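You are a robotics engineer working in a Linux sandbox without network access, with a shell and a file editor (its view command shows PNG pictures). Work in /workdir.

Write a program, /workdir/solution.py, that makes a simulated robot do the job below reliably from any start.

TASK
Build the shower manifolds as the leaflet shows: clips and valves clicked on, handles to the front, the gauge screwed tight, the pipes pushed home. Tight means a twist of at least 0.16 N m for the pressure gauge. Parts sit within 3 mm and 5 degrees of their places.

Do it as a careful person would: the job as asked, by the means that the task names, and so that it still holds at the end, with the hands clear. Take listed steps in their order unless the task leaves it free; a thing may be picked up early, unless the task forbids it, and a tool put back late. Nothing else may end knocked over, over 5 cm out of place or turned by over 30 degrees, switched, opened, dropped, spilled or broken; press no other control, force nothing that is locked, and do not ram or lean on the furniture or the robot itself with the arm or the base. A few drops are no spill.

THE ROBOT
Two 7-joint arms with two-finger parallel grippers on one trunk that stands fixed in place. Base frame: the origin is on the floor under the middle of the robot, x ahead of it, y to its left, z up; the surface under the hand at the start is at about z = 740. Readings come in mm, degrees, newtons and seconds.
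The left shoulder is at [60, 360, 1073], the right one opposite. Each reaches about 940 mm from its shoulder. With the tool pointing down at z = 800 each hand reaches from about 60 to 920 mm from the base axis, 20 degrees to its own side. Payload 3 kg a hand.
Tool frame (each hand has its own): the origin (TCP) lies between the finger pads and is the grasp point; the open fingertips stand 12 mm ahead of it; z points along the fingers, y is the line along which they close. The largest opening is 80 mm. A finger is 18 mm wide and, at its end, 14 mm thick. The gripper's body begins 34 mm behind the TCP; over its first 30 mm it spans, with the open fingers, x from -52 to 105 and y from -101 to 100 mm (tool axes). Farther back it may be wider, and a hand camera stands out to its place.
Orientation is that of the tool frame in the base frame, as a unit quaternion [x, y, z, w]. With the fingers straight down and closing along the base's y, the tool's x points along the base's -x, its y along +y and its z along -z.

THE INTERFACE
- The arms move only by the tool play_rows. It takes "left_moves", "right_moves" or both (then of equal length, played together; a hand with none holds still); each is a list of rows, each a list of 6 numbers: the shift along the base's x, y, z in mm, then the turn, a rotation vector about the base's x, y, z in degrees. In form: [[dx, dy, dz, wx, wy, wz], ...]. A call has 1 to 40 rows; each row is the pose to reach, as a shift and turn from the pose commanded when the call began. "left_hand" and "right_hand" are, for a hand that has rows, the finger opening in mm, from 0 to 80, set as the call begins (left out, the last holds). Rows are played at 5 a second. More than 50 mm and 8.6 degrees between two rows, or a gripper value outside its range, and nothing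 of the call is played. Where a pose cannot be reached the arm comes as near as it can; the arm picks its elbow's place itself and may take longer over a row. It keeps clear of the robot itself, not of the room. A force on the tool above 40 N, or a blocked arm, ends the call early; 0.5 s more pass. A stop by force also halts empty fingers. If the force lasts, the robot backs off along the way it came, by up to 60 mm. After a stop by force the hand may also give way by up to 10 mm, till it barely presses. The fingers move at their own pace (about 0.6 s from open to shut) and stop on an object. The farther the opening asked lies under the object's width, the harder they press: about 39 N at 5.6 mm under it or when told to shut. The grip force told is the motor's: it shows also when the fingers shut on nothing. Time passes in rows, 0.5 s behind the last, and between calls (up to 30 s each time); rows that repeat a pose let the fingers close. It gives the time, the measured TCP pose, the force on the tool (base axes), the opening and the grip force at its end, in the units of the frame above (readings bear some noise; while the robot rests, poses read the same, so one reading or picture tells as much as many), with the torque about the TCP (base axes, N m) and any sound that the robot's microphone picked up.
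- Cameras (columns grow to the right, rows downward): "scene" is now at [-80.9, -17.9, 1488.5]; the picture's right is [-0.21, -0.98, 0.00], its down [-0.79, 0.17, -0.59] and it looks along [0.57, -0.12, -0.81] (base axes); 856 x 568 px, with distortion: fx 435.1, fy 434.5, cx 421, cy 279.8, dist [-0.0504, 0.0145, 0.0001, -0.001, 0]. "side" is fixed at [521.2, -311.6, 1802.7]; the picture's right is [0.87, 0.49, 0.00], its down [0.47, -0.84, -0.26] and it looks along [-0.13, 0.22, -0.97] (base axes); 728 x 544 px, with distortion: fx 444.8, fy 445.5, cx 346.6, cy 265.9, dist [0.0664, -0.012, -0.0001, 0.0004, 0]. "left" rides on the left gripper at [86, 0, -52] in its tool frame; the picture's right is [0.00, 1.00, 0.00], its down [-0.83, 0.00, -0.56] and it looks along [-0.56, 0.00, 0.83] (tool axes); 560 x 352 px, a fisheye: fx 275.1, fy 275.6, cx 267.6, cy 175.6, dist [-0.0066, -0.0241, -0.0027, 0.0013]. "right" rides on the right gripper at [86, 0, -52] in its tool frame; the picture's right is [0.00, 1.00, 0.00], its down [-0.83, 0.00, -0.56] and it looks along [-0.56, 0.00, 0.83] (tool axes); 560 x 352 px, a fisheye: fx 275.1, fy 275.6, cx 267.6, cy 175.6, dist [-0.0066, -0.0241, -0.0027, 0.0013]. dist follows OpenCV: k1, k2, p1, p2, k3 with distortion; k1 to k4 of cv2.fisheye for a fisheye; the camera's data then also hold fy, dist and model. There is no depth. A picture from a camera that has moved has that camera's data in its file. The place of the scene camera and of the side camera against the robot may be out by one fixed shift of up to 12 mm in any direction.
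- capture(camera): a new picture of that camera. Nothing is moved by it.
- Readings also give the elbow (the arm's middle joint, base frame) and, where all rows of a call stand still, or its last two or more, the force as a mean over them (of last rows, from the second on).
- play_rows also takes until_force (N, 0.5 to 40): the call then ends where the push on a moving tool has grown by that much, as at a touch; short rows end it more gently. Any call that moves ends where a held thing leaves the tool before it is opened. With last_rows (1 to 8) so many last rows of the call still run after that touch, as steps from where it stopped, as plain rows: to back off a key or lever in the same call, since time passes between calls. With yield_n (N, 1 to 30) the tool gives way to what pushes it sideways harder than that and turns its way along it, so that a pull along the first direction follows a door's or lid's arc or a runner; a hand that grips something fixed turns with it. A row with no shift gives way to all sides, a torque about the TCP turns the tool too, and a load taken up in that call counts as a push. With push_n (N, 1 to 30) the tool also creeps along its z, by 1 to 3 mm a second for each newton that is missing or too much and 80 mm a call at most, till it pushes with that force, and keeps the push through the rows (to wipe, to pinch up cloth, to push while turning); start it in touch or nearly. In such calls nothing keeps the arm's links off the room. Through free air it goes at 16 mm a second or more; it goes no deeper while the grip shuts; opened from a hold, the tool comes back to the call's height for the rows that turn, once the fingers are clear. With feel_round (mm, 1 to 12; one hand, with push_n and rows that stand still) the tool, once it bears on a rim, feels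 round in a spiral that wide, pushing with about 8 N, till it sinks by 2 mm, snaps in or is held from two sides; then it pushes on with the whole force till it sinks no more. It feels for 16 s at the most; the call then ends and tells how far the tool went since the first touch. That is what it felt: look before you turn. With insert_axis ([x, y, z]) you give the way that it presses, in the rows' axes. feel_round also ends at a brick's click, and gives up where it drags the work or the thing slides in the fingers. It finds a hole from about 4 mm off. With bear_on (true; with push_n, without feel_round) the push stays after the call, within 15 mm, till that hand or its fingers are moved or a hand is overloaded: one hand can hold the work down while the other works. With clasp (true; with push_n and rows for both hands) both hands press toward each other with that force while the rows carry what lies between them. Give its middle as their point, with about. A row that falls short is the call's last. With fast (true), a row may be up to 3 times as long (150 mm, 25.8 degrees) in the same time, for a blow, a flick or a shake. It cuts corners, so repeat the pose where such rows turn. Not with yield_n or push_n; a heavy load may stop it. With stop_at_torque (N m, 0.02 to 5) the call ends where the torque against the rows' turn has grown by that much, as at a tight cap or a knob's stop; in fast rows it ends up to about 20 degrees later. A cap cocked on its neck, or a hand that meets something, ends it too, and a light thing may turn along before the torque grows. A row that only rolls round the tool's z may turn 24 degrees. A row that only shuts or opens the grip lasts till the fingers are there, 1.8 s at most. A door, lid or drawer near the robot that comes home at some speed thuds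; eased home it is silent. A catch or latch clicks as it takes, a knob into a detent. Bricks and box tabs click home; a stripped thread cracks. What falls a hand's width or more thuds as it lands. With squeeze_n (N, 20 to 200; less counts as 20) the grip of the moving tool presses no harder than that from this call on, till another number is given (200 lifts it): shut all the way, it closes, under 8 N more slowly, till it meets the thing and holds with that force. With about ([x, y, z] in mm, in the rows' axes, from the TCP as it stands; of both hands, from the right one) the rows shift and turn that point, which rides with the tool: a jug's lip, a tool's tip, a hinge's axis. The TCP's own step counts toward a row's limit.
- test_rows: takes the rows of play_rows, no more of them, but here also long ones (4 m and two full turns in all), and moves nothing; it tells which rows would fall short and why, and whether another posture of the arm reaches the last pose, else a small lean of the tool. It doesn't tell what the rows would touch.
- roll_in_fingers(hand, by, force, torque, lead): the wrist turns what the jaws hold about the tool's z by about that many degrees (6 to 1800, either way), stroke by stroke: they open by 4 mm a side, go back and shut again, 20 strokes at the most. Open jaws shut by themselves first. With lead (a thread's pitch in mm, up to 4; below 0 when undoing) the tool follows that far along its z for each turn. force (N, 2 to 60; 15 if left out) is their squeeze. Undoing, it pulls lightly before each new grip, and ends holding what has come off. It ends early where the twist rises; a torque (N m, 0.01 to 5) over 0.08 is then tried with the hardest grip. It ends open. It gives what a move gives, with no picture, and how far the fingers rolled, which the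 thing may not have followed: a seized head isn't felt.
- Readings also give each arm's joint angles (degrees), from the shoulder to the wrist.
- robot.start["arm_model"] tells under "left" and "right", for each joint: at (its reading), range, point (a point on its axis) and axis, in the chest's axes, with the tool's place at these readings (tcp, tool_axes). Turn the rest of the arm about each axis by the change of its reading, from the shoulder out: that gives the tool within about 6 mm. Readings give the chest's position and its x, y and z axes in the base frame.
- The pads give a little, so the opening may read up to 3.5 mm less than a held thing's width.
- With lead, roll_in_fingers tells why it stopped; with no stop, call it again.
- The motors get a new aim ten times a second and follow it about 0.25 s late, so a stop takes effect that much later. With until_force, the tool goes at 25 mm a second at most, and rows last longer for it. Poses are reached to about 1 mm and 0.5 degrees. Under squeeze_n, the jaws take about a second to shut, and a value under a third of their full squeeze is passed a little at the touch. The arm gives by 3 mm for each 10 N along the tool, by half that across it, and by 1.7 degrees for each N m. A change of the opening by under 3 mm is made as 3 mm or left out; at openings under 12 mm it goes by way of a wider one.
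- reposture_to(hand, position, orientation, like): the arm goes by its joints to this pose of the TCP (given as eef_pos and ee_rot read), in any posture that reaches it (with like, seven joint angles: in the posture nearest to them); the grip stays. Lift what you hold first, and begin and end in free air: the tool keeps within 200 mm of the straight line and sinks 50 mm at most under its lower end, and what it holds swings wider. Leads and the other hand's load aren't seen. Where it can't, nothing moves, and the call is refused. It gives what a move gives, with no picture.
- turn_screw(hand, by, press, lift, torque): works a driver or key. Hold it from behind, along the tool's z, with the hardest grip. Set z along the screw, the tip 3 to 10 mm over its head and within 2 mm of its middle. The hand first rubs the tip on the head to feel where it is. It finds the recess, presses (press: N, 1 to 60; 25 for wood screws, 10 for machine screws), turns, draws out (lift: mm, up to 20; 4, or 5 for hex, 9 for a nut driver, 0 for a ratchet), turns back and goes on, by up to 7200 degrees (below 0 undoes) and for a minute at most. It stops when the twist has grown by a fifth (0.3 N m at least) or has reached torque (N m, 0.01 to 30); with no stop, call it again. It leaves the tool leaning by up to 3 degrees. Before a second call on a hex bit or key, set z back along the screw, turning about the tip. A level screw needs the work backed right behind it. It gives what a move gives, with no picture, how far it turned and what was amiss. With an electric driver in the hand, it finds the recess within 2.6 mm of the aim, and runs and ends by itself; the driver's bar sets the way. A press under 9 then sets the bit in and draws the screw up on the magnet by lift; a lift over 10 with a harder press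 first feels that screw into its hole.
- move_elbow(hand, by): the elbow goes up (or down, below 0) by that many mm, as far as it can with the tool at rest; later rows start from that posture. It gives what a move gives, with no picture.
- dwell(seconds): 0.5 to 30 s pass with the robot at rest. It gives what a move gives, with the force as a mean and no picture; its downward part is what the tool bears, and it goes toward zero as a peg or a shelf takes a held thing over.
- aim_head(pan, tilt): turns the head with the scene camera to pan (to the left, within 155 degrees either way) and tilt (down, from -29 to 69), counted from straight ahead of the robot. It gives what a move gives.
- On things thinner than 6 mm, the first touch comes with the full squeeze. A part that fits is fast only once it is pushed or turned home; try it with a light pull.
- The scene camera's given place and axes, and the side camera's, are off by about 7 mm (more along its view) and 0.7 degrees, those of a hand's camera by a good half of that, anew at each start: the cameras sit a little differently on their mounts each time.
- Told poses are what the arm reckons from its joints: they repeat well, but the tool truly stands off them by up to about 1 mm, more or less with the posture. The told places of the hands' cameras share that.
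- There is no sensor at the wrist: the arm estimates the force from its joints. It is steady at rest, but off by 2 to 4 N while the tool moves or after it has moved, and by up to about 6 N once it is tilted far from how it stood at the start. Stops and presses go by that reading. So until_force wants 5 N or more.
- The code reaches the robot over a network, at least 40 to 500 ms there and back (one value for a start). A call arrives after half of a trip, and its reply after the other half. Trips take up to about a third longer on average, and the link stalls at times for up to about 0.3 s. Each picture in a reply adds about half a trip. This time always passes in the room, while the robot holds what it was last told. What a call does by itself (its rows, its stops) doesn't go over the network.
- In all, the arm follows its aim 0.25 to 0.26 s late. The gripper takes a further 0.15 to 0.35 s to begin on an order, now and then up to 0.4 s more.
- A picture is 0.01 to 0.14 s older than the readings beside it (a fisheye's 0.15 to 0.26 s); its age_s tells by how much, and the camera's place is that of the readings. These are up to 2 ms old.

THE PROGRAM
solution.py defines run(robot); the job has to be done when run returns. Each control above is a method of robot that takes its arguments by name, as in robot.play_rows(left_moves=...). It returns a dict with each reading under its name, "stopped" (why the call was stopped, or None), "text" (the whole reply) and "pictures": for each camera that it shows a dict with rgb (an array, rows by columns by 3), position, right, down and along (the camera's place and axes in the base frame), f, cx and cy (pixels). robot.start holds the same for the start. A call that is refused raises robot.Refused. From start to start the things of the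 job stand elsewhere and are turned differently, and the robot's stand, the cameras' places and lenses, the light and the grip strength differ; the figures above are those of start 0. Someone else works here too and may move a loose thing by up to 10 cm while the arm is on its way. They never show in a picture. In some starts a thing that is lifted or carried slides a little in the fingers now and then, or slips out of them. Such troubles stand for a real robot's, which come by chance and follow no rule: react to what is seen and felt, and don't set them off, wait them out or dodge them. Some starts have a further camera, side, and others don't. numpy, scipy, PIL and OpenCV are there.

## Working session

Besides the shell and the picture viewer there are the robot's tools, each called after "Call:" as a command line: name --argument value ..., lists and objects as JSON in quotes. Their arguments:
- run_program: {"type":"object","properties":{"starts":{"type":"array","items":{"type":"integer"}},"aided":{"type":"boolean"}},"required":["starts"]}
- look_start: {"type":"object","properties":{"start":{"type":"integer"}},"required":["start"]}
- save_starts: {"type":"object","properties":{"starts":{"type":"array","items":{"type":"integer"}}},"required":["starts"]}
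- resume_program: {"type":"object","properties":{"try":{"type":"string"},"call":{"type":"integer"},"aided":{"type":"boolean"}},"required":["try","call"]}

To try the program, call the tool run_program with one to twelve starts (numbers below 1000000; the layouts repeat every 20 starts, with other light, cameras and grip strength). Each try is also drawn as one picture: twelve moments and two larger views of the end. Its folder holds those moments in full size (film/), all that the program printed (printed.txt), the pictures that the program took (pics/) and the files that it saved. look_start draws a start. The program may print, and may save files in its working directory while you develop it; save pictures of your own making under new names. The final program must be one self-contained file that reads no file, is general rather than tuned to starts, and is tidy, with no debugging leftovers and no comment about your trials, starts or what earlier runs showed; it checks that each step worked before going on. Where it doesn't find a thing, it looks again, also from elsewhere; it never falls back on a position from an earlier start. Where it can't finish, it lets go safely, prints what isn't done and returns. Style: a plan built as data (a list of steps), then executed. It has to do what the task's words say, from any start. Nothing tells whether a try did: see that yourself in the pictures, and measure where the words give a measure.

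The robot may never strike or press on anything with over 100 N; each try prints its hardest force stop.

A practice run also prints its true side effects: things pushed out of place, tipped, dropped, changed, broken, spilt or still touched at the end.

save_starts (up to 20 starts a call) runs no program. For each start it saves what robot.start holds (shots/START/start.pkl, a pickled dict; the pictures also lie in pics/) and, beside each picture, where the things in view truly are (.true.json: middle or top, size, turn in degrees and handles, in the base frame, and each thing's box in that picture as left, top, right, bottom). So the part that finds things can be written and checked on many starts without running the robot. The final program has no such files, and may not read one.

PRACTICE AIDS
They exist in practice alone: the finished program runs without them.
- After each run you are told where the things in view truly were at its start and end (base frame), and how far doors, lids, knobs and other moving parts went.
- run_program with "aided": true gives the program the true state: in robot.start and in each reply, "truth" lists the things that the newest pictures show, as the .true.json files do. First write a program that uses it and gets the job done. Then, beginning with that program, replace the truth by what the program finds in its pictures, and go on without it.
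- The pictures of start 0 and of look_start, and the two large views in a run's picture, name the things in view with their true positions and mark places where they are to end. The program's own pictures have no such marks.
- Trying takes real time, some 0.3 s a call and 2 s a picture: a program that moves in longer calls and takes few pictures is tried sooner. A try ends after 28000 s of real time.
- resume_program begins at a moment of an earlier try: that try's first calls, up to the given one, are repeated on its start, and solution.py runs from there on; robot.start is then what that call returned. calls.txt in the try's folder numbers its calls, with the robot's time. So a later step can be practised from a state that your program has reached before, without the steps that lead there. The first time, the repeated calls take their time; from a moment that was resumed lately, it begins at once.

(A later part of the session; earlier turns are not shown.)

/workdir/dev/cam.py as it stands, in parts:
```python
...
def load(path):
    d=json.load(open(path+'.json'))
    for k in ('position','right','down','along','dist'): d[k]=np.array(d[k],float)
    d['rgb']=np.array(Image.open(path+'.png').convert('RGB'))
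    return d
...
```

```bash
cd /workdir && cat src/c_vision.py src/d_arm.py
```

```text
# ---------------------------------------------------------------- pictures

class View:
    """A picture with its camera's pose (x right, y down, z along)."""

    def __init__(self, picture, mount=None):
        self.picture = picture
        self.rgb = np.asarray(picture["rgb"], np.float32)
        self.fisheye = picture.get("model") == "fisheye"
        self.focal = vec(picture["f"], picture.get("fy", picture["f"]))
        self.centre = vec(picture["cx"], picture["cy"])
        self.k = np.concatenate([np.asarray(picture.get("dist", []), float), np.zeros(5)])
        axes = np.array([picture["right"], picture["down"], picture["along"]], float).T
        self.told = Pose(picture["position"], Rotation.from_matrix(axes).as_matrix())
        self.pose = self.told if mount is None else self.told @ mount
        self.tool, self.opening, self.blockers, self.maps = None, None, [], {}

    def _bend(self, s):
        k = self.k
        if self.fisheye:
            return 1 + s * (k[0] + s * (k[1] + s * (k[2] + s * k[3])))
        return 1 + s * (k[0] + s * (k[1] + s * k[4]))

    def project(self, points, pose=None):
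        c = (pose or self.pose).inv()(points)
        r = np.hypot(c[..., 0], c[..., 1]) + 1e-9
        a = np.minimum(np.arctan2(r, c[..., 2]), 1.35 if self.fisheye else 1.0)
        a = a if self.fisheye else np.tan(a)
        return self.centre + self.focal * c[..., :2] * (a * self._bend(a * a) / r)[..., None]

    def rays(self, pixels):
        q = (np.asarray(pixels, float) - self.centre) / self.focal
        r = np.linalg.norm(q, axis=-1) + 1e-9
        a = r
        for _ in range(8):
            a = r / self._bend(np.minimum(a * a, 2.0))
        a = a if self.fisheye else np.arctan(a)
        return np.concatenate([q * (np.sin(a) / r)[..., None], np.cos(a)[..., None]], -1) @ self.pose.R.T

    def inside(self, pixels, margin=4):
        size = vec(self.rgb.shape[1], self.rgb.shape[0])
        ok = ((pixels > margin) & (pixels < size - 1 - margin)).all(-1)
        if self.fisheye:
            ok &= np.linalg.norm((pixels - self.centre) / self.focal, axis=-1) < 0.93
        return ok

    def sample(self, pixels, image=None):
        image = self.rgb if image is None else image
        flat = np.asarray(pixels, np.float32).reshape(-1, 2)
        grid = np.resize(flat, (len(flat) // 1000 + 1, 1000, 2))
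        out = cv2.remap(image, grid, None, cv2.INTER_LINEAR, borderMode=cv2.BORDER_REPLICATE)
        return out.reshape((-1,) + image.shape[2:])[:len(flat)].reshape(pixels.shape[:-1] + image.shape[2:])


def likeness(colour, rgb):
    """Grows by about one from the usual surroundings to a thing of this colour."""
    r, g, b = rgb[..., 0], rgb[..., 1], rgb[..., 2]
    if colour == "red":
        return np.clip(((r - g - np.maximum(g - b, 0)) / (r + g + 12) - 0.12) / 0.2, 0, 1)
    if colour == "blue":
        return np.clip(((b - r) / (b + r + 12) - 0.14) / 0.16, 0, 1)
    if colour == "copper":
        return (r - g) / (r + g + 12) / 0.13
    if colour == "brass":
        return (r + g - 2 * b) / (r + g + 2 * b + 24) / 0.25
    if colour in ("white", "grey"):
        return np.log(b + 10) / 0.4
    return -np.log(r + g + b + 30) / 0.45


RANK = {"hole": 9, "red": 8, "blue": 8, "black": 7, "white": 6, "copper": 5, "grey": 3, "brass": 2}


def outline(view, solids, others, pose, step=3.5):
    """The visible colour borders of the solids: (solid, point on it, pixel, outward normal, colour inside)."""
    parts = []
    for i, s in enumerate(solids):
        if s.colour in RANK:
            u, tangent = s.edges(pose.t, step * np.linalg.norm(s.pose.t - pose.t) / view.focal[0])
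            parts.append((np.full(len(u), i), u, s.pose(u * s.half), tangent))
    index, u, points, tangent = (np.concatenate(column) for column in zip(*parts))
    pixels = view.project(points, pose)
    along = view.project(points + 0.2 * tangent, pose) - pixels
    normal = unit(along)[:, ::-1] * vec(1, -1)
    offsets = vec(-2.2, -0.25, 0.25, 2.2)
    rays = view.rays(pixels[:, None] + offsets[:, None] * normal[:, None]) @ view.pose.R @ pose.R.T
    everything = solids + others
    depth, hit = (a.reshape(-1, 4) for a in cast(everything, pose.t, rays.reshape(-1, 3)))
    colours = np.array([s.colour for s in everything] + [""])[hit]
    rank = np.array([RANK.get(s.colour, 0) for s in everything] + [0])[hit]
    distance = np.linalg.norm(points - pose.t, axis=1)
    keep = view.inside(pixels) & (colours[:, 1] != colours[:, 2])
    keep &= (colours[:, 0] == colours[:, 1]) & (colours[:, 2] == colours[:, 3]) & (colours != "unseen").all(1)
    keep &= ((hit[:, 1] == index) | (hit[:, 2] == index)) & (depth[:, 1:3].min(1) > distance - 4)
    keep &= ~((hit >= len(solids)) & (depth < distance[:, None] - 4)).any(1)
    flip = rank[:, 2] > rank[:, 1]
    normal[flip] *= -1
    inner = np.where(flip, colours[:, 2], colours[:, 1])
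    return index[keep], u[keep], pixels[keep], normal[keep], inner[keep]


def find_borders(view, pixels, normal, inner, span):
    """How far along each normal the border truly lies, and how clearly it shows."""
    t = np.arange(-span - 2.5, span + 2.51, 0.5)
    line = pixels[:, None] + t[:, None] * normal[:, None]
    side = normal[:, None, ::-1] * vec(1, -1)
    profile = (view.sample(line - side) + view.sample(line) + view.sample(line + side)) / 3
    like = np.zeros(profile.shape[:2])
    for colour in set(inner):
        like[inner == colour] = likeness(colour, profile[inner == colour])
    step = np.clip(like[:, 2:-8] - like[:, 8:-2], 0, 1)
    slope = np.linalg.norm(profile[:, 4:-6] - profile[:, 6:-4], axis=2)
    best = np.argmax(step * np.sqrt(slope) * np.exp(-0.5 * (t[5:-5] / span) ** 2), 1)
    rows = np.arange(len(pixels))
    window = profile[rows[:, None], best[:, None] + np.arange(11)]
    change = window[:, :3].mean(1) - window[:, -3:].mean(1)
    fall = np.maximum(((window[:, :-1] - window[:, 1:]) * unit(change)[:, None]).sum(2), 0)
    fall = np.maximum(fall - 0.3 * fall.max(1, keepdims=True), 0)
    offset = t[5:-5][best] + fall @ (np.arange(10) * 0.5 - 2.25) / (fall.sum(1) + 1e-6)
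    return offset, np.clip(step[rows, best] * 2 - 0.3, 0, 1) * np.clip(np.linalg.norm(change, axis=1) / 25, 0, 1)


def fit(model, sigma, views, others=(), spans=(8, 5, 3, 2, 2), noise=0.6):
    """Fits parameters x (near zero, by sigma) so that the borders of model(x) meet those in the views.

    model(x) gives for each view the camera's pose and the solids. Returns x, the share of the
    borders that were met, their number and the uncertainty of x.
    """
    sigma = np.asarray(sigma, float)
    free = np.flatnonzero(sigma > 0)
    x, share, count, spread = np.zeros(len(sigma)), 0.0, 0, sigma.copy()
    for span in spans:
        marks = []
        for view, (pose, solids) in zip(views, model(x)):
            index, u, pixels, normal, inner = outline(view, solids, list(others) + view.blockers, pose)
            offset, weight = find_borders(view, pixels, normal, inner, span) if len(u) else (u[:, 0], u[:, 0])
            marks.append((index, u, pixels + offset[:, None] * normal, normal, weight))
        weight = np.concatenate([m[4] for m in marks])
        if len(weight) < 8:
            return x, 0.0, 0, sigma

        def misses(y):
            out = []
            for view, (pose, solids), (index, u, target, normal, _) in zip(views, model(y), marks):
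                axes = np.array([s.pose.R * s.half for s in solids])[index]
                points = np.einsum("nij,nj->ni", axes, u) + np.array([s.pose.t for s in solids])[index]
                out.append(((view.project(points, pose) - target) * normal).sum(1))
            return np.concatenate(out)

        first = misses(x)
        J = np.stack([(misses(x + 0.02 * np.eye(len(x))[k]) - first) / 0.02 for k in free], 1)
        dx, r = np.zeros(len(free)), first
        for scale in np.geomspace(span, max(0.6, span / 5), 6):
            w = weight / (1 + (r / scale) ** 2) ** 2 / (3 * noise ** 2)
            H = J.T @ (J * w[:, None]) + np.diag(sigma[free] ** -2)
            dx = -np.linalg.solve(H, J.T @ (w * first) + x[free] / sigma[free] ** 2)
            r = first + J @ dx
        x[free] += dx
        spread[free] = np.sqrt(np.diag(np.linalg.inv(H)))
        share, count = float(np.mean((np.abs(r) < 1.1) & (weight > 0.25))), len(r)
    return x, share, count, spread


# ---------------------------------------------------------------- the arms

class Trouble(Exception):
    """A step went wrong in a way that another attempt may mend."""


class Kinematics:
    """The arm's joints, to tell which poses it reaches and in what posture."""

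    def __init__(self, start, side):
        model = start["arm_model"][side]
        chest = Pose(start["chest position"], np.array(start["chest axes"]).T)
        self.at, self.range = np.array(model["at"]), np.array(model["range"])
        self.points, self.axes = chest(model["point"]), unit(np.array(model["axis"]) @ chest.R.T)
        self.tool = chest @ Pose(model["tcp"], Rotation.from_matrix(np.array(model["tool_axes"]).T).as_matrix())
        self.shoulder = self.points[0]

    def forward(self, q):
        """The tool's pose, and each joint's point and axis."""
        chain, points, axes = Pose(), [], []
        for point, axis, change in zip(self.points, self.axes, q - self.at):
            points.append(chain(point))
            axes.append(chain.R @ axis)
            R = turn(axis * change)
            chain = chain @ Pose(point - R @ point, R)
        return chain @ self.tool, np.array(points), np.array(axes)

    def solve(self, pose, margin=6.0):
        """Joint angles with the elbow up and away from all limits, or None."""
        lo, hi = self.range[:, 0] + margin, self.range[:, 1] - margin
        wrist = pose((0, 0, -200)) - self.shoulder
        q = vec(heading(wrist) * self.axes[0][2], 5, 0, 115, 0, 60, 0)
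        tool, _, axes = self.forward(q)
        twist = wrap(heading(pose.R[:, 1]) - heading(tool.R[:, 1])) * axes[6][2]
        q[6] = wrap(twist - self.range[6].mean()) + self.range[6].mean()
        for _ in range(40):
            q = np.clip(q, lo, hi)
            tool, points, axes = self.forward(q)
            miss = np.concatenate([pose.t - tool.t, 4 * rotvec(pose.R @ tool.R.T)])
            if np.linalg.norm(miss) < 1:
                return q
            J = np.vstack([np.radians(np.cross(axes, tool.t - points).T), 4 * axes.T])
            freedom = vec(1, 1, 0.15, 1, 1, 1, 1)
            for _ in range(2):
                step = freedom * (J.T @ np.linalg.solve((J * freedom) @ J.T + 0.02 * np.eye(6), miss))
                freedom[((q <= lo) & (step < 0)) | ((q >= hi) & (step > 0))] = 1e-4
            q = q + step * min(1.0, 20 / np.abs(step).max())
        return None


class Arm:
    """One arm. Poses are those of the tool as its own camera places it among the things."""

    def __init__(self, robot, side):
        self.robot, self.side = robot, side
        self.kin = Kinematics(robot.start, side)
        self.outward = 1.0 if side == "left" else -1.0
        self.mount, self.shift, self.bias = Pose(), np.zeros(3), np.zeros(3)
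        self.part, self.grip, self.looks = None, None, 0
        self.read(robot.start)
        self.aim = self.reading

    def read(self, reply):
        def get(name):
            return np.array(reply[f"{self.side}_{name}"], float)

        self.reading = Pose(get("eef_pos"), Rotation.from_quat(get("ee_rot")).as_matrix())
        self.force = get("mean force") if f"{self.side}_mean force" in reply else get("force")
        self.torque, self.joints, self.opening = get("wrist_torque"), get("joint angles"), float(get("opening"))
        self.reply = reply

    @property
    def pose(self):
        return self.reading.shifted(self.bias)

    @property
    def goal(self):
        return self.aim.shifted(self.bias)

    def rows_to(self, targets, step, swing):
        """Poses of the rows that lead through the targets, in the frame of the readings."""
        poses, last = [], self.aim
        for target in targets:
            target = target.shifted(-self.bias)
            d, w = target.t - last.t, rotvec(target.R @ last.R.T)
            joints = self.kin.solve(target) if np.linalg.norm(w) > 100 else None
            if joints is not None:
                roll = (w @ last.R[:, 2]) * (self.kin.forward(self.joints)[2][6] @ self.reading.R[:, 2])
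                if abs(self.joints[6] + roll - joints[6]) > 200:
                    w = w - 360 * unit(w)
            n = int(np.ceil(max(np.linalg.norm(d) / step, np.linalg.norm(w) / swing, 1)))
            poses += [last.nudged(np.concatenate([d, w]) * i / n) for i in range(1, n + 1)]
            last = target
        return poses

    def relative(self, poses):
        """Rows for poses, with the turn carried on smoothly past half a circle."""
        rows, before = [], np.zeros(3)
        for p in poses:
            w = rotvec(p.R @ self.aim.R.T)
            before = min((w, w - 360 * unit(w)), key=lambda c: np.linalg.norm(c - before))
            rows.append([round(float(c), 3) for c in (*(p.t - self.aim.t), *before)])
        return rows

    def move(self, *targets, step=40.0, swing=8.0, rest=1, opening=None, **options):
        """Goes through the targets in straight lines. Returns why it stopped early, or None."""
        poses = self.rows_to(targets or [self.goal], step, swing)
        poses += poses[-1:] * rest
        if opening is not None:
            options[f"{self.side}_hand"] = float(np.clip(opening, 0, 80))
        while poses:
            batch, poses = poses[:40], poses[40:]
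            self.read(self.robot.play_rows(**{f"{self.side}_moves": self.relative(batch)}, **options))
            self.aim = batch[-1]
            note_move(self, options)  #DEV
            off, turned = self.reading.gap(self.aim)
            if self.reply["stopped"] or {"push_n", "yield_n"} & set(options) or off > 3 or turned > 2.5:
                self.aim = self.reading
                return self.reply["stopped"] or (None if {"push_n", "yield_n"} & set(options) else "short")
        return None

    def can_follow(self, *targets):
        rows = self.relative(self.rows_to(targets, 120, 25))
        reply = self.robot.test_rows(**{f"{self.side}_moves": rows})
        if "short" in reply["text"]: log("  test", self.side, reply["text"][:400])  #DEV
        return "short" not in reply["text"]

    def reposture(self, pose):
        """Goes to the pose by the joints, into the posture with the elbow up."""
        joints = self.kin.solve(pose)
        if joints is None:
            raise Trouble(f"the {self.side} arm does not reach")
        target = pose.shifted(-self.bias)
        try:
            self.read(self.robot.reposture_to(hand=self.side, position=target.t.tolist(), like=joints.tolist(),
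                                              orientation=Rotation.from_matrix(target.R).as_quat().tolist()))
        except self.robot.Refused as refusal:
            raise Trouble(f"the {self.side} arm cannot change its posture ({refusal})")
        self.aim = self.reading
        note_move(self, {"reposture": joints.round()})  #DEV

    def look(self, free=True):
        """A picture from this hand's camera; free: nothing pushes the tool from where it was sent."""
        reply = self.robot.capture(camera=self.side)
        self.truth = reply.get("truth")  #DEV
        picture = dict(reply["pictures"][self.side])
        picture["position"] = np.asarray(picture["position"]) + self.shift
        view = View(picture, self.mount)
        view.tool, view.opening = view.told @ CAMERA.inv(), self.opening
        view.blockers = placed(hand_solids(self.opening, 1.5)[:5], view.tool)
        self.looks += 1
        self.bias += (view.tool.t - self.reading.t - self.bias) / min(self.looks, 8)
        note_view(self, view)  #DEV
        if free:
            self.aim = view.tool.shifted(-self.bias)
        return view

    def viewpoint(self, spot, distance, yaw, tilt):
        """The tool pose at which the camera looks at the spot; tilt 34 looks straight down."""
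        R = turn(yaw * EZ) @ turn(tilt * EY) @ DOWN
        return Pose(spot - R @ CAMERA((0, 0, distance)), R)
```

```bash
cd /workdir && cat src/e_find.py dev/mk.sh dev/hooks.py dev/lg.sh dev/dv.py dev/sheet.py dev/tdet.py dev/fitplate.py
```

```text
# ---------------------------------------------------------------- finding things

class Part:
    def __init__(self, kind, colour, pose, score=0.0):
        self.kind, self.colour, self.pose, self.score = kind, colour, pose, score
        self.shape = SOLIDS[kind](colour)
        self.fitted = False

    @property
    def solids(self):
        return placed(self.shape, self.pose)

    @property
    def middle(self):
        return self.pose(MIDDLE[self.kind])

    def __str__(self):
        return f"{self.colour} {self.kind}" if self.kind in ("manifold", "valve", "pipe") else self.kind


MIDDLE = {"manifold": (0, 0, 12), "clip": (0, 0, 18), "gauge": (0, 0, 30), "valve": (0, 0, 32), "pipe": (0, 0, 45)}

# Points of each part that show its colour, and points next to them that do not.
PROBES = {
    "manifold": ([(x, 0, 14) for x in (-152, -138, -124)] + [(x, y, 22) for x in (-27.5, 27.5) for y in (-7, 7)],
                 [(x, 0, 22) for x in (-170, -100, -70, 0, 60)]),
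    "clip": ([(x, y, 27.5) for x in (-21, -10, 0, 10, 21) for y in (-3, 3)]
             + [(x, y, z) for x in (-23, 23) for z in (4, 11, 18) for y in (-3, 3)],
             [(x, 0, 8) for x in (-8, 8)] + [(x, 0, 28) for x in (-35, 35)]),
    "gauge": ([(x, y, 45.8) for x in (-13, 0, 13) for y in (-13, 0, 13) if x or y],
              [(x, y, 45.8) for x, y in ((-26, 0), (26, 0), (0, 26), (0, -26))]),
    "valve": ([(x, y, z) for x, y in ((-6, -6), (-6, 6), (6, -6), (6, 6)) for z in (4, 15, 49, 60)]
              + [(-23, 0, z) for z in (20, 26, 32, 38, 44)], [(5, 0, 32), (0, 0, -14), (0, 0, 78)]),
    "pipe": ([(0, 0, z) for z in range(4, 90, 9)], [(x, y, 84) for x, y in ((-14, 0), (14, 0), (0, 14), (0, -14))]),
}
GAUGE_BACK = ([(x, y, 32) for x, y in ((-19, 0), (19, 0), (0, 19), (0, -19), (13, 13), (-13, 13), (13, -13), (-13, -13))],
              [(0, 0, 3)] + [(x, y, 36) for x, y in ((-34, 0), (34, 0), (0, 34), (0, -34))])


def rest(kind, rotation):
    """The part turned by the rotation vector, its lowest point at height 0 and its middle over the origin."""
    R = turn(rotation[0]) @ turn(rotation[1]) if len(rotation) == 2 else turn(rotation)
    depth = max(-s.pose.t[2] + (np.hypot(*s.pose.R[2, :2]) * s.half[0] + abs(s.pose.R[2, 2]) * s.half[2] if s.round
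                                else np.abs(s.pose.R[2]) @ s.half) for s in placed(SOLIDS[kind]("red"), Pose(R=R)))
    middle = R @ MIDDLE[kind]
    return Pose((-middle[0], -middle[1], depth), R)


# The ways a part can rest, each with the turn about the vertical after which it looks the same.
RESTS = {
    "manifold": [(rest("manifold", (0, 0, 0)), 360), (rest("manifold", (90, 0, 0)), 360), (rest("manifold", (-90, 0, 0)), 360)],
    "clip": [(rest("clip", (0, 0, 0)), 180), (rest("clip", (90, 0, 0)), 360), (rest("clip", (180, 0, 0)), 180),
             (rest("clip", (0, 90, 0)), 360)],
    "gauge": [(rest("gauge", (0, 0, 0)), 0), (rest("gauge", (180, 0, 0)), 0), (rest("gauge", (90, 0, 0)), 360),
              (rest("gauge", (61, 0, 0)), 360)],
    "valve": [(rest("valve", (0, 0, 0)), 360), (rest("valve", ((90, 0, 0), (0, 0, 18))), 360)],
    "pipe": [(rest("pipe", (0, 0, 0)), 0), (rest("pipe", (90, 0, 0)), 180)],
}


def colour_map(view, colour):
    """How much each pixel looks like the colour, from 0 to 1; NaN where the hand hides the room."""
    if colour not in view.maps:
        rgb = cv2.GaussianBlur(view.rgb, (0, 0), 0.7)
        r, g, b = rgb[..., 0], rgb[..., 1], rgb[..., 2]
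        if colour in ("white", "black"):
            light = likeness(colour, rgb)
            out = np.clip(1.6 * cv2.morphologyEx(light, cv2.MORPH_TOPHAT, np.ones((61, 61))) - 0.4, 0, 1)
            out *= np.clip((rgb.min(2) / (rgb.max(2) + 1) - 0.58) / 0.14, 0, 1)
        elif colour == "wood":
            out = np.clip(((g - b) / (g + b + 12) - 0.07) / 0.05, 0, 1) * np.clip((g / (r + 1) - 0.6) / 0.06, 0, 1)
        elif colour == "cloth":
            out = np.clip(((r - g) / (r + g + 12) - 0.18) / 0.06, 0, 1)
        else:
            out = likeness(colour, rgb)
        if "hidden" not in view.maps:
            grid = np.stack(np.meshgrid(np.arange(0, rgb.shape[1], 4), np.arange(0, rgb.shape[0], 4)), -1) + 1.5
            hidden = cast(view.blockers, view.pose.t, view.rays(grid).reshape(-1, 3))[1].reshape(grid.shape[:2]) >= 0
            hidden = np.kron(hidden | ~view.inside(grid, 1), np.ones((4, 4), bool))
            view.maps["hidden"] = hidden[:rgb.shape[0], :rgb.shape[1]]
        view.maps[colour] = np.where(view.maps["hidden"], np.nan, out).astype(np.float32)
    return view.maps[colour]


class Grid:
    """A patch of the room, seen from above in level slices."""

    def __init__(self, views, centre, half, cell=2.0):
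        self.views, self.cell, self.slices = views, cell, {}
        axes = [c + np.arange(-h, h, cell) for c, h in zip(centre, half)]
        self.xy = np.stack(np.meshgrid(*axes, indexing="ij"), -1)

    def seen(self, colour, z):
        """The colour at this height in each view."""
        points = np.dstack([self.xy, np.full(self.xy.shape[:2], z)])
        return np.array([v.sample(v.project(points), colour_map(v, colour)) for v in self.views])

    def agreed(self, colour, z):
        """The colour at this height as far as the views agree on it."""
        key = (colour, round(z / 3))
        if key not in self.slices:
            seen = self.seen(colour, 3.0 * key[1])
            count = (~np.isnan(seen)).sum(0)
            mean = np.nansum(seen, 0) / np.maximum(count, 1)
            least = np.nan_to_num(np.fmin.reduce(seen, 0))
            self.slices[key] = ((mean + least) / 2 * np.where(count < min(2, len(seen)), 0.8, 1)).astype(np.float32)
        return self.slices[key]

    def match(self, colour, points):
        """For each place of the origin, the mean colour at the points."""
        total = np.zeros(self.xy.shape[:2], np.float32)
        n, m = total.shape
        for x, y, z in points:
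            i, j = round(x / self.cell), round(y / self.cell)
            if abs(i) < n and abs(j) < m:
                total[max(0, -i):n - max(0, i), max(0, -j):m - max(0, j)] += \
                    self.agreed(colour, z)[max(0, i):n + min(0, i), max(0, j):m + min(0, j)]
        return total / len(points)


def guesses(grid, kind, colour, floors, limit):
    """Likely poses of such parts on any of the floors, the best first."""
    found = []
    for resting, period in RESTS[kind]:
        probes = [(colour,) + PROBES[kind]]
        if kind == "gauge":
            probes = [("white",) + PROBES[kind]] * int(resting.R[2, 2] > 0.3) or [("black",) + GAUGE_BACK]
        best = np.zeros(grid.xy.shape[:2], np.float32)
        choice, poses = np.zeros(best.shape, int), []
        for z in floors:
            for yaw in np.arange(0, period or 1, 3 if kind == "manifold" else 9):
                poses.append(level((0, 0, z), yaw) @ resting)
                for shown, on, off in probes:
                    score = grid.match(shown, poses[-1](on)) - 0.5 * grid.match(shown, poses[-1](off))
                    choice[score > best] = len(poses) - 1
                    best = np.maximum(best, score)
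        peaks = np.argwhere((best > 0.3) & (best == ndimage.maximum_filter(best, 13)))
        last = []
        for i, j in sorted(peaks.tolist(), key=lambda p: -best[p[0], p[1]]):
            if len(last) < limit and all(np.hypot(i - a, j - b) > 6 for a, b in last):
                last.append((i, j))
                found.append((best[i, j], poses[choice[i, j]].shifted(vec(*grid.xy[i, j], 0))))
    return sorted(found, key=lambda f: -f[0])


def refine(part, views, others, shift=4.0, lift=2.0, lean=1.0, spin=6.0, spans=(7, 4, 3, 2)):
    """The part's pose that best meets the views, and the share of its borders that show there."""
    centre = Pose(part.middle)
    local = centre.inv() @ part.pose

    def model(x):
        solids = placed(part.shape, centre.nudged(x) @ local)
        return [(v.pose, solids) for v in views]

    near = [s for s in others if s.distance(centre.t) < 220]
    x, share, count, _ = fit(model, (shift, shift, lift, lean, lean, spin), views, near, spans)
    return centre.nudged(x) @ local, share * min(1.0, count / 40)


def surface_points(solids, step=5.0):
    """Points spread over the edges and faces of the solids."""
    points = []
    for s in solids:
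        axes = [np.linspace(-1, 1, int(2 * h / step) + 2) for h in s.half]
        u = np.stack(np.meshgrid(*axes, indexing="ij"), -1).reshape(-1, 3)
        u = u[np.abs(u).max(1) == 1]
        if s.round:
            u[:, :2] *= (np.abs(u[:, :2]).max(1) / (np.linalg.norm(u[:, :2], axis=1) + 1e-9))[:, None]
        points.append(s.pose(u * s.half))
    return np.vstack(points)


def clearance(points, solids, far=60.0):
    """The least distance from the points to the solids, or far if it is more."""
    lo, hi = points.min(0), points.max(0)
    for s in solids:
        extent = np.abs(s.pose.R) @ s.half
        if (np.maximum(lo - s.pose.t, s.pose.t - hi) - extent).max() < far:
            near = points[(np.abs(points - s.pose.t) < extent + max(far, 0)).all(1)]
            if len(near):
                far = min(far, float(s.distance(near).min()))
    return far


def detect(views, centre, half, wanted, floors, others):
    """The parts of the wanted sorts, {(kind, colour): number}, that the views show in a patch of the room."""
    grid = Grid(views, centre, half)
    candidates = []
    for (kind, colour), number in wanted.items():
        for match, pose in guesses(grid, kind, colour, floors[kind], number + 2)[:2 * number + 4]:
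            part = Part(kind, colour, pose)
            part.pose, share = refine(part, views, others, lean=2.0)
            part.score = share + 0.3 * min(match, 0.8)
            if share > 0.4:
                candidates.append(part)
            elif share > 0.3: log("    weak", part, part.middle, part.pose.R[2], round(share, 2), round(float(match), 2))  #DEV
    found = []
    for part in sorted(candidates, key=lambda p: -p.score):
        same = sum((p.kind, p.colour) == (part.kind, part.colour) for p in found)
        taken = [s for p in found for s in p.solids] + [s for s in others if s.colour in RANK]
        if same < wanted[part.kind, part.colour] and clearance(surface_points(part.solids), taken) > -3:
            found.append(part)
        else: log("    left out", part, part.middle, part.pose.R[2], round(part.score, 2))  #DEV
    return found


#!/bin/bash
# mk.sh [experiment]: dev build
cd /workdir
{ cat src/[a-y]_*.py; cat dev/hooks.py; if [ -n "$1" ]; then cat dev/$1.py; else cat src/z_*.py; fi; } > solution.py
python3 -m py_compile solution.py && wc -l solution.py
import pickle as _pk, time as _tm
np.set_printoptions(precision=1,suppress=True,linewidth=200)
_LOG=open('log.txt','w'); _N=[0]
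def log(*a): print(*a,file=_LOG,flush=True)
def note_move(a,opt):
    r=a.reply
    extra=[l for l in r['text'].split('\n') if l and not l.startswith(('left_','right_','clock','chest','head','left joints','right joints'))]
    log(f"  [{r['clock']:.1f}] {a.side[0].upper()} at {a.pose.t} ypr {rotvec(a.pose.R@DOWN.T)} err {a.reading.t-a.aim.t} F {a.force} T {[round(float(t),2) for t in a.torque]} op {a.opening} g {r[a.side+'_gripper_force']} q {a.joints.round().astype(int)} {opt or ''} {r['stopped'] or ''} {extra or ''}")
def note_view(a,v):
    _N[0]+=1; v.name=f'p{_N[0]:03d}'
    p=dict(v.picture); p['tcp']=a.reading.t; p['R']=a.reading.R; p['open']=a.opening; p['truth']=a.truth; p['mount']=(a.mount.t,a.mount.R); p['side']=a.side
    p['rgb']=None; p['png']=cv2.imencode('.png',v.picture['rgb'])[1]
    _pk.dump(p,open(v.name+'.pkl','wb')); log(f"  [{a.reply['clock']:.1f}] {a.side[0].upper()} picture {v.name} off {v.tool.t-a.goal.t} bias {a.bias}")
#!/bin/bash
cat /workdir/runs/$1/log.txt | sed -E 's/ T \[[^]]*\]//; s/ +/ /g; s/\[ /[/g; s/ \]/]/g' | cut -c1-${2:-330}
import glob,pickle,sys,os
for _f in sorted(glob.glob('/workdir/src/[a-y]_*.py')): exec(compile(open(_f).read(),_f,'exec'))
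sys.path.insert(0,'/workdir/dev')
from sheet import sheet,rd
np.set_printoptions(precision=2,suppress=True,linewidth=170)
def ld(run,name,mount=None):
    p=rd(f'/workdir/runs/{run}/{name}.pkl'); v=View(p,mount); v.tool=Pose(p['tcp'],p['R']); v.opening=p['open']; v.truth=p.get('truth'); return v
def overlay(v,solids,others=(),s=3,pose=None,crop=True,g=0.8,pad=15,size=None):
    pose=pose or v.pose
    idx,u,px,n,inner=outline(v,solids,list(others)+v.blockers,pose,step=2.5)
    im=(255*(v.rgb/255)**g).astype(np.uint8)
    x0,y0,x1,y1=0,0,im.shape[1],im.shape[0]
    if crop and len(px):
        x0,y0=np.maximum(px.min(0)-pad,0).astype(int); x1,y1=(px.max(0)+pad).astype(int)
    im=im[y0:y1,x0:x1]
    if size: s=min(size/im.shape[0],size/im.shape[1])
    im=cv2.resize(im,None,fx=s,fy=s,interpolation=cv2.INTER_CUBIC)
    for q in px: cv2.circle(im,tuple((((q-[x0,y0])+0.5)*s*16-8).astype(int)),18,(0,255,0),-1,cv2.LINE_AA,4)
    return np.ascontiguousarray(im[::-1,::-1]) if v.fisheye else im
def onz(v,uv,z):
    d=v.rays(np.array(uv,float)); return v.pose.t+d*((z-v.pose.t[2])/d[...,2])[...,None]
def ortho(v,x0,x1,y0,y1,z,s=1.0):
    X,Y=np.meshgrid(np.arange(x1,x0,-1/s),np.arange(y1,y0,-1/s),indexing='ij')
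    return v.sample(v.project(np.stack([X,Y,np.full_like(X,z)],-1))).astype(np.uint8)
NOM=Pose((86,0,-52),Rotation.from_matrix(np.array([[0,1,0],[-0.8268,0,-0.5625],[-0.5625,0,0.8268]]).T).as_matrix())
_ld=ld
def ld(run,name,mount=None):
    v=_ld(run,name,mount); v.read=v.tool; v.tool=v.told@NOM.inv(); return v
log=print
_ld2=ld
def ld(run,name,mount=None):
    p=rd(f'/workdir/runs/{run}/{name}.pkl')
    if mount is None and 'mount' in p: mount=Pose(*p['mount'])
    v=_ld2(run,name,mount); v.blockers=placed(hand_solids(v.opening,1.5)[:5],v.tool); v.name=name; return v
import sys,pickle,numpy as np,cv2
from PIL import Image
def sheet(ims,cols,out,s=1.0):
    ims=[cv2.resize(i,None,fx=s,fy=s,interpolation=cv2.INTER_CUBIC) for i in ims]
    h=max(i.shape[0] for i in ims); w=max(i.shape[1] for i in ims)
    W=np.zeros((h*((len(ims)+cols-1)//cols),w*cols,3),np.uint8)
    for k,i in enumerate(ims):
        if i.ndim==2: i=np.dstack([i]*3)
        W[k//cols*h:k//cols*h+i.shape[0],k%cols*w:k%cols*w+i.shape[1]]=i
    Image.fromarray(W).save(out)
def rd(f):
    p=pickle.load(open(f,'rb'))
    if isinstance(p,dict) and p.get('png') is not None: p['rgb']=cv2.imdecode(p['png'],1)
    return p
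if __name__=='__main__':
    d,cols,s=sys.argv[1],int(sys.argv[2]),float(sys.argv[3])
    ims=[]
    for n in sys.argv[4:]:
        p=rd(f'{d}/{n}.pkl'); im=p['rgb']
        if p['model']=='fisheye': im=im[::-1,::-1]
        ims.append(np.ascontiguousarray(im))
    sheet(ims,cols,'/workdir/v/a.png',s)
from dv import *
import time
for run,pre,c in (('004_start7','rt',(420,-460)),('004_start15','rt',(535,-385)),('004_start7','lt',(460,200))):
    m=pickle.load(open(f'cal_{run}_{pre[0]}.pkl','rb')); V=[ld(run,f'{pre}{k}',Pose(m[0],m[1])) for k in (0,1,3)]
    W={('gauge','black'):1,('valve','red'):2,('valve','blue'):3,('pipe','red'):2,('pipe','blue'):3} if pre=='rt' else {('manifold','red'):1,('manifold','blue'):1,('clip','white'):4}
    t0=time.time()
    F=detect(V,c,(220,170),W,{k:([752,759] if k=='manifold' else [741,752]) for k in SOLIDS},[])
    print(run,pre,time.time()-t0)
    for p in F: print(p,p.middle,p.pose.R[2],round(heading(p.pose.R[:,0]),1),round(p.score,2))
from dv import *
import time
D0=dict(hx=110,hy=170,p0=125,p1=165,px=30,row=55,cy=95,wi=13,wo=21,wy=8,wh=32,bh=10,g0=21,g1=26,gy0=9,gy1=13,gh=22,oy=0,ox=0)
def plate(d):
    S=[box('grey',(-d['hx']+d['ox'],d['hx']+d['ox']),(-d['hy']+d['oy'],d['hy']+d['oy']),(-.5,0)),box('unseen',(-d['hx']+d['ox']+.1,d['hx']+d['ox']-.1),(-d['hy']+d['oy']+.1,d['hy']+d['oy']-.1),(-4,-.5))]
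    for c,s in (('red',1),('blue',-1)):
        S.append(box(c,(s*d['row']-d['px'],s*d['row']+d['px']),(d['p0'],d['p1']),(0,0.05)))
        for y in (-d['cy'],d['cy']):
            C=[box('black',(-d['wi'],d['wi']),(-d['wy'],d['wy']),(0,d['bh']))]
            for a in (-1,1):
                C.append(box('black',(a*d['wi'],a*d['wo']),(-d['wy'],d['wy']),(0,d['wh'])))
                for b in (-1,1): C.append(box('black',(a*d['g0'],a*d['g1']),(b*d['gy0'],b*d['gy1']),(0,d['gh'])))
            S+=placed(C,Pose((s*d['row'],y,0)))
    return S
def fing(v):
    S=[]
    for s in (-1,1):
        o=v.opening/2
        S+=[box('unseen',(-11,11),(s*(o-2),s*(o+16)),(-12,13)),box('unseen',(-11,11),(s*(o+2),s*(o+27)),(-40,-12))]
    S.append(box('unseen',(-22,22),(-101,101),(-100,-33)))
    return placed(S,v.tool)
if __name__=='__main__':
  for run,pre,n,P in (('004_start7','rp',10,(446,-107,744)),('004_start15','rp',10,None),('004_start7','lp',7,(446,-107,744))):
    V=[ld(run,f'{pre}{k}') for k in range(n)]
    for v in V: v.blockers=fing(v)
    v=V[0]; m=likeness('blue',v.rgb)>0.5; lab,nn=ndimage.label(m)
    ys,xs=np.nonzero(m); Q=onz(v,np.stack([xs,ys],1),744); 
    c=[t for t in v.truth if t['name']=='cold manifold'][0]; yaw=c['yaw']; g=np.array([c['centre'][0]-55,c['centre'][1]-165,744])
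    Q=Q[np.linalg.norm(Q-g,axis=1)<50]; base=level(Q.mean(0),yaw)@Pose((55,-145,0))
    keys=list(D0); d=dict(D0); mount=Pose(); jit=np.zeros((n,3))
    for stage,(sd,sj,spans) in enumerate(((0,0,(14,10,7,5)),(1.5,0,(5,4,3)),(1.5,0.4,(3,2,2)))):
        def model(x):
            dd={k:d[k]+x[12+i] for i,k in enumerate(keys)}; S=placed(plate(dd),base.nudged(x[:6])); M=mount.nudged(x[6:12]); J=x[12+len(keys):].reshape(-1,3)
            return [((v.told@M).shifted(J[i]),S) for i,v in enumerate(V)]
        t0=time.time()
        x,share,cnt,sp=fit(model,[9,9,3,.2,.2,2]+[4,4,4,.5,.5,.5]+[sd]*len(keys)+[sj]*(3*n),V,spans=spans)
        base=base.nudged(x[:6]); mount=mount.nudged(x[6:12]); d={k:d[k]+x[12+i] for i,k in enumerate(keys)}; J=x[12+len(keys):].reshape(-1,3)
        print(run,pre,stage,round(share,2),cnt,base.t,rotvec(base.R),'mount',mount.t,rotvec(mount.R),round(time.time()-t0,1))
    print({k:round(float(a),2) for k,a in d.items()}); print(J.T)
    c=V[0].tool.inv()@V[0].told@mount; print('cam in tool',c.t)
    pickle.dump((mount.t,mount.R,base.t,base.R),open(f'cal_{run}_{pre[0]}.pkl','wb'))
    if run=='004_start7' and pre=='rp':
        S=placed(plate(d),base); sheet([overlay(V[k],S,pose=(V[k].told@mount).shifted(J[k]),s=1.6,crop=False,g=.6) for k in (0,6,7,9)],2,'../v/a.png')
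```

View /workdir/start0/pics/000_scene.png

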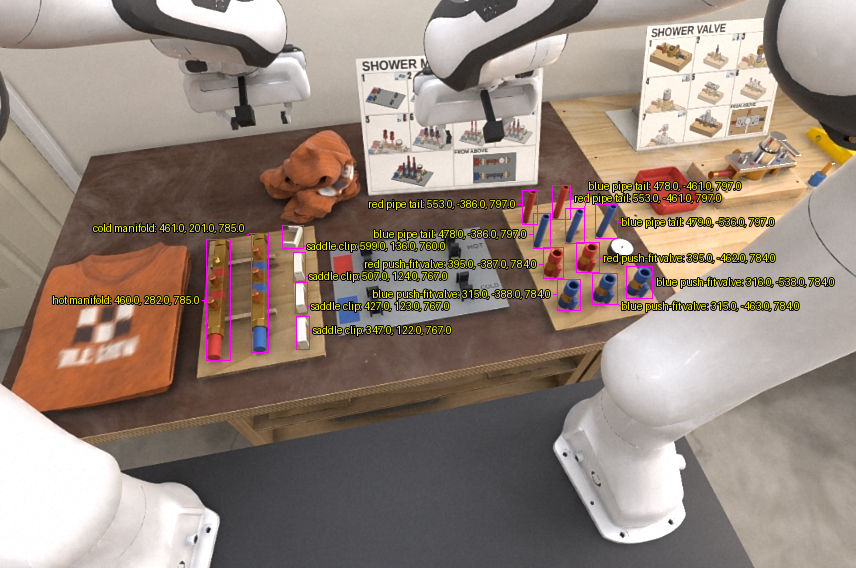

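```bash
cd /workdir && cat dev/e4.py dev/e3.py dev/fitfing.py; ls runs/004_start7 | head -80; python3 -c "
import json
print(json.dumps(json.load(open('shots/0/pics/000_scene.true.json')))[:3000])"; ls shots/0 shots/0/pics
```

```text
def run(robot):
    L=Arm(robot,'left'); A=Arm(robot,'right')
    T=lambda p,yaw,tilt=0: Pose(p,turn(yaw*EZ)@turn(tilt*EY)@DOWN)
    r=A.can_follow(T((250,-400,900),0)); log([k for k in r])
    for p,t in (((400,-400,900),0),((370,-400,900),0),((370,-400,870),0),((330,-400,900),15),((295,-400,900),25),((295,-400,870),25),((450,-200,900),0)):
        A.move(T(p,0,t)); log(A.kin.solve(A.pose))
    A.move(T((450,-250,950),0))
    # hand-over: left gives, right takes
    H=vec(460,-60,930); u=unit(vec(0,-1,1))
    L.move(T(H,-90,-45),opening=10)
    A.move(T(H+120*u,90,-45),opening=62)
    for d in (70,50,40,30,24,20):
        A.move(T(H+d*u,90,-45),step=10,until_force=8)
    A.look(); L.look()
    A.move(T(H+100*u,90,-45))
    # right gives, left takes, rolled
    u=unit(vec(0,1,1))
    L.move(T(H+140*u,-90,-45),opening=40); A.move(T(H,90,-45),opening=25)
    for roll in (0,60,90):
        P=lambda d: Pose(H+d*u,T(H,-90,-45).R@turn(-roll*EZ))
        L.move(P(140)); L.move(P(52),step=15,until_force=8); L.move(P(140))
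    log(L.reply['text'])
def run(robot):
    L=Arm(robot,'left',None); A=Arm(robot,'right',None)
    T=robot.start['truth']
    c=np.array([t for t in T if t['name']=='cold manifold'][0]['centre'])
    P=np.array([c[0]-3,c[1]-322,745])
    def views(a,name,lst):
        for k,(off,d,yaw,tilt) in enumerate(lst):
            a.look_at(P+off,d,Rz(yaw)@Ry(tilt)@DOWN,hold=2); a.snap(f'{name}{k}')
    L.go([450,450,1020],DOWN)
    views(A,'rp',[((0,0,0),260,0,15),((0,50,0),190,0,0),((0,0,0),230,50,10),((0,60,0),200,90,0),((0,0,0),260,90,25),((0,0,0),230,-50,10),((-60,-95,10),130,90,0),((-60,-95,10),130,45,0),((-60,-95,10),130,0,0),((-60,-95,10),130,0,30)])
    A.go([450,-300,1020],DOWN)
    views(A,'rt',[((-20,-340,30),300,0,25),((-20,-340,30),300,45,20),((-20,-340,30),300,90,15),((-20,-340,30),260,0,0),((-60,-340,30),220,-30,0),((-60,-416,40),170,-20,-10),((-60,-416,40),170,20,10),((-145,-340,40),170,30,0),((-145,-340,40),190,75,0)])
    A.go([450,-300,1020],DOWN)
    A.go([450,-550,1020],DOWN)
    views(L,'lt',[((0,310,20),300,0,25),((0,310,20),300,-45,20),((0,310,20),260,-90,10),((0,310,20),260,0,0),((-60,245,20),170,-90,0),((60,245,20),170,-45,0),((60,360,30),170,45,0),((0,360,30),190,90,-10)])
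    L.go([450,100,1020],DOWN)
    views(L,'lp',[((0,0,0),260,0,15),((0,50,0),190,0,0),((0,0,0),230,-50,10),((0,60,0),200,-90,0),((0,0,0),260,-90,25),((0,0,0),230,40,10),((-60,95,10),130,-90,-10)])
from dv import *
D0=dict(x1=9,x0=-9,yo=9,z0=-8,z1=10,yf=14,dy=0,yi=0.6)
def fingers(d,o):
    S=[]
    for s in (-1,1):
        Y=lambda a,b:(s*(o/2+a)+d['dy'],s*(o/2+b)+d['dy'])
        S+=[box('black',(d['x0'],d['x1']),Y(d['yi'],d['yo']),(d['z0'],d['z1'])),box('white',(d['x0'],d['x1']),Y(d['yo'],d['yf']),(d['z0'],d['z1'])),
            box('unseen',(-10,8),Y(-1,1.5),(-6,11)),box('unseen',(-10,10),Y(10.5,30),(-40,-7))]
    return S
ims=[]
for run,pre,n in (('004_start7','rp',10),('004_start15','rp',10),('004_start7','lp',7)):
    c=pickle.load(open(f'cal_{run}_{pre[0]}.pkl','rb')); mount=Pose(c[0],c[1])
    V=[ld(run,f'{pre}{k}',mount) for k in range(n)]

    keys=list(D0)
    def model(x):
        d={k:D0[k]+x[i] for i,k in enumerate(keys)}
        return [(v.pose,placed(fingers(d,80),v.tool)) for v in V]
    x,share,cnt,sp=fit(model,[0.01,2,1,2,2,1,2,.5],V)
    d={k:D0[k]+x[i] for i,k in enumerate(keys)}; print(share,cnt,{k:round(float(a),2) for k,a in d.items()},sp)
    ims.append(overlay(V[1],model(x)[1][1],s=4,g=.6))
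sheet(ims,1,'../v/a.png')
calls.txt
film
film.png
log.txt
lp0.pkl
lp1.pkl
lp2.pkl
lp3.pkl
lp4.pkl
lp5.pkl
lp6.pkl
lt0.pkl
lt1.pkl
lt2.pkl
lt3.pkl
lt4.pkl
lt5.pkl
lt6.pkl
lt7.pkl
pics
printed.txt
rp0.pkl
rp1.pkl
rp2.pkl
rp3.pkl
rp4.pkl
rp5.pkl
rp6.pkl
rp7.pkl
rp8.pkl
rp9.pkl
rt0.pkl
rt1.pkl
rt2.pkl
rt3.pkl
rt4.pkl
rt5.pkl
rt6.pkl
rt7.pkl
rt8.pkl
solution.py
{"time_s": 0.0, "things": [{"name": "hot manifold", "centre": [460.0, 282.0, 785.0], "size": [274.0, 29.0, 50.0], "yaw": 1.0, "tilt": 0, "foot_top_z": [760.0, 810.0], "box": [206, 239, 230, 360]}, {"name": "red pipe tail", "centre": [553.0, -386.0, 797.0], "size": [15.0, 15.0, 90.0], "yaw": -90.0, "tilt": 0, "foot_top_z": [752.0, 842.0], "box": [522, 190, 537, 224]}, {"name": "red pipe tail", "centre": [553.0, -461.0, 797.0], "size": [15.0, 15.0, 90.0], "yaw": -90.0, "tilt": 0, "foot_top_z": [752.0, 842.0], "box": [552, 185, 570, 219]}, {"name": "cold manifold", "centre": [461.0, 201.0, 785.0], "size": [274.0, 29.0, 50.0], "yaw": 1.0, "tilt": 0, "foot_top_z": [760.0, 810.0], "box": [251, 233, 268, 352]}, {"name": "blue pipe tail", "centre": [478.0, -386.0, 797.0], "size": [15.0, 15.0, 90.0], "yaw": -90.0, "tilt": 0, "foot_top_z": [752.0, 842.0], "box": [533, 213, 550, 248]}, {"name": "blue pipe tail", "centre": [478.0, -461.0, 797.0], "size": [15.0, 15.0, 90.0], "yaw": -90.0, "tilt": 0, "foot_top_z": [752.0, 842.0], "box": [565, 208, 584, 243]}, {"name": "blue pipe tail", "centre": [479.0, -536.0, 797.0], "size": [15.0, 15.0, 90.0], "yaw": -90.0, "tilt": 0, "foot_top_z": [752.0, 842.0], "box": [595, 204, 617, 238]}, {"name": "red push-fit valve", "centre": [395.0, -387.0, 784.0], "size": [25.0, 41.0, 64.0], "yaw": -90.0, "tilt": 0, "foot_top_z": [752.0, 816.0], "box": [543, 247, 563, 278]}, {"name": "red push-fit valve",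 "centre": [395.0, -462.0, 784.0], "size": [25.0, 41.0, 64.0], "yaw": -90.0, "tilt": 0, "foot_top_z": [752.0, 816.0], "box": [576, 242, 599, 272]}, {"name": "blue push-fit valve", "centre": [315.0, -388.0, 784.0], "size": [25.0, 41.0, 64.0], "yaw": -90.0, "tilt": 0, "foot_top_z": [752.0, 816.0], "box": [557, 279, 580, 310]}, {"name": "blue push-fit valve", "centre": [315.0, -463.0, 784.0], "size": [25.0, 41.0, 64.0], "yaw": -90.0, "tilt": 0, "foot_top_z": [752.0, 816.0], "box": [592, 273, 617, 304]}, {"name": "blue push-fit valve", "centre": [316.0, -538.0, 784.0], "size": [25.0, 41.0, 64.0], "yaw": -90.0, "tilt": 0, "foot_top_z": [752.0, 816.0], "box": [626, 266, 652, 298]}, {"name": "saddle clip", "centre": [347.0, 122.0, 767.0], "size": [16.0, 51.0, 30.0], "yaw": -89.0, "tilt": 0, "foot_top_z": [752.0, 782.0], "box": [296, 316, 309, 349]}, {"name": "saddle clip", "centre": [427.0, 123.0, 767.0], "size": [16.0, 51.0, 30.0], "yaw": -89.0, "tilt": 0, "foot_top_z": [752.0, 782.0], "box": [295, 282, 307, 313]}, {"name": "saddle clip", "centre": [507.0, 124.0, 767.0], "size": [16.0, 51.0, 30.0], "yaw": -89.0, "tilt": 0, "foot_top_z": [752.0, 782.0], "box": [293, 252, 305, 281]}, {"name": "saddle clip", "centre": [599.0, 136.0, 760.0], "size": [16.0, 51.0, 30.0], "yaw": -123.0, "tilt": 90, "foot_top_z": [752.0, 768.0], "box": [282, 225, 303, 248]}]}
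shots/0:
pics
start.pkl

shots/0/pics:
000_left.json
000_left.png
000_left.true.json
000_right.json
000_right.png
000_right.true.json
000_scene.json
000_scene.png
000_scene.true.json
000_side.json
000_side.png
000_side.true.json
```

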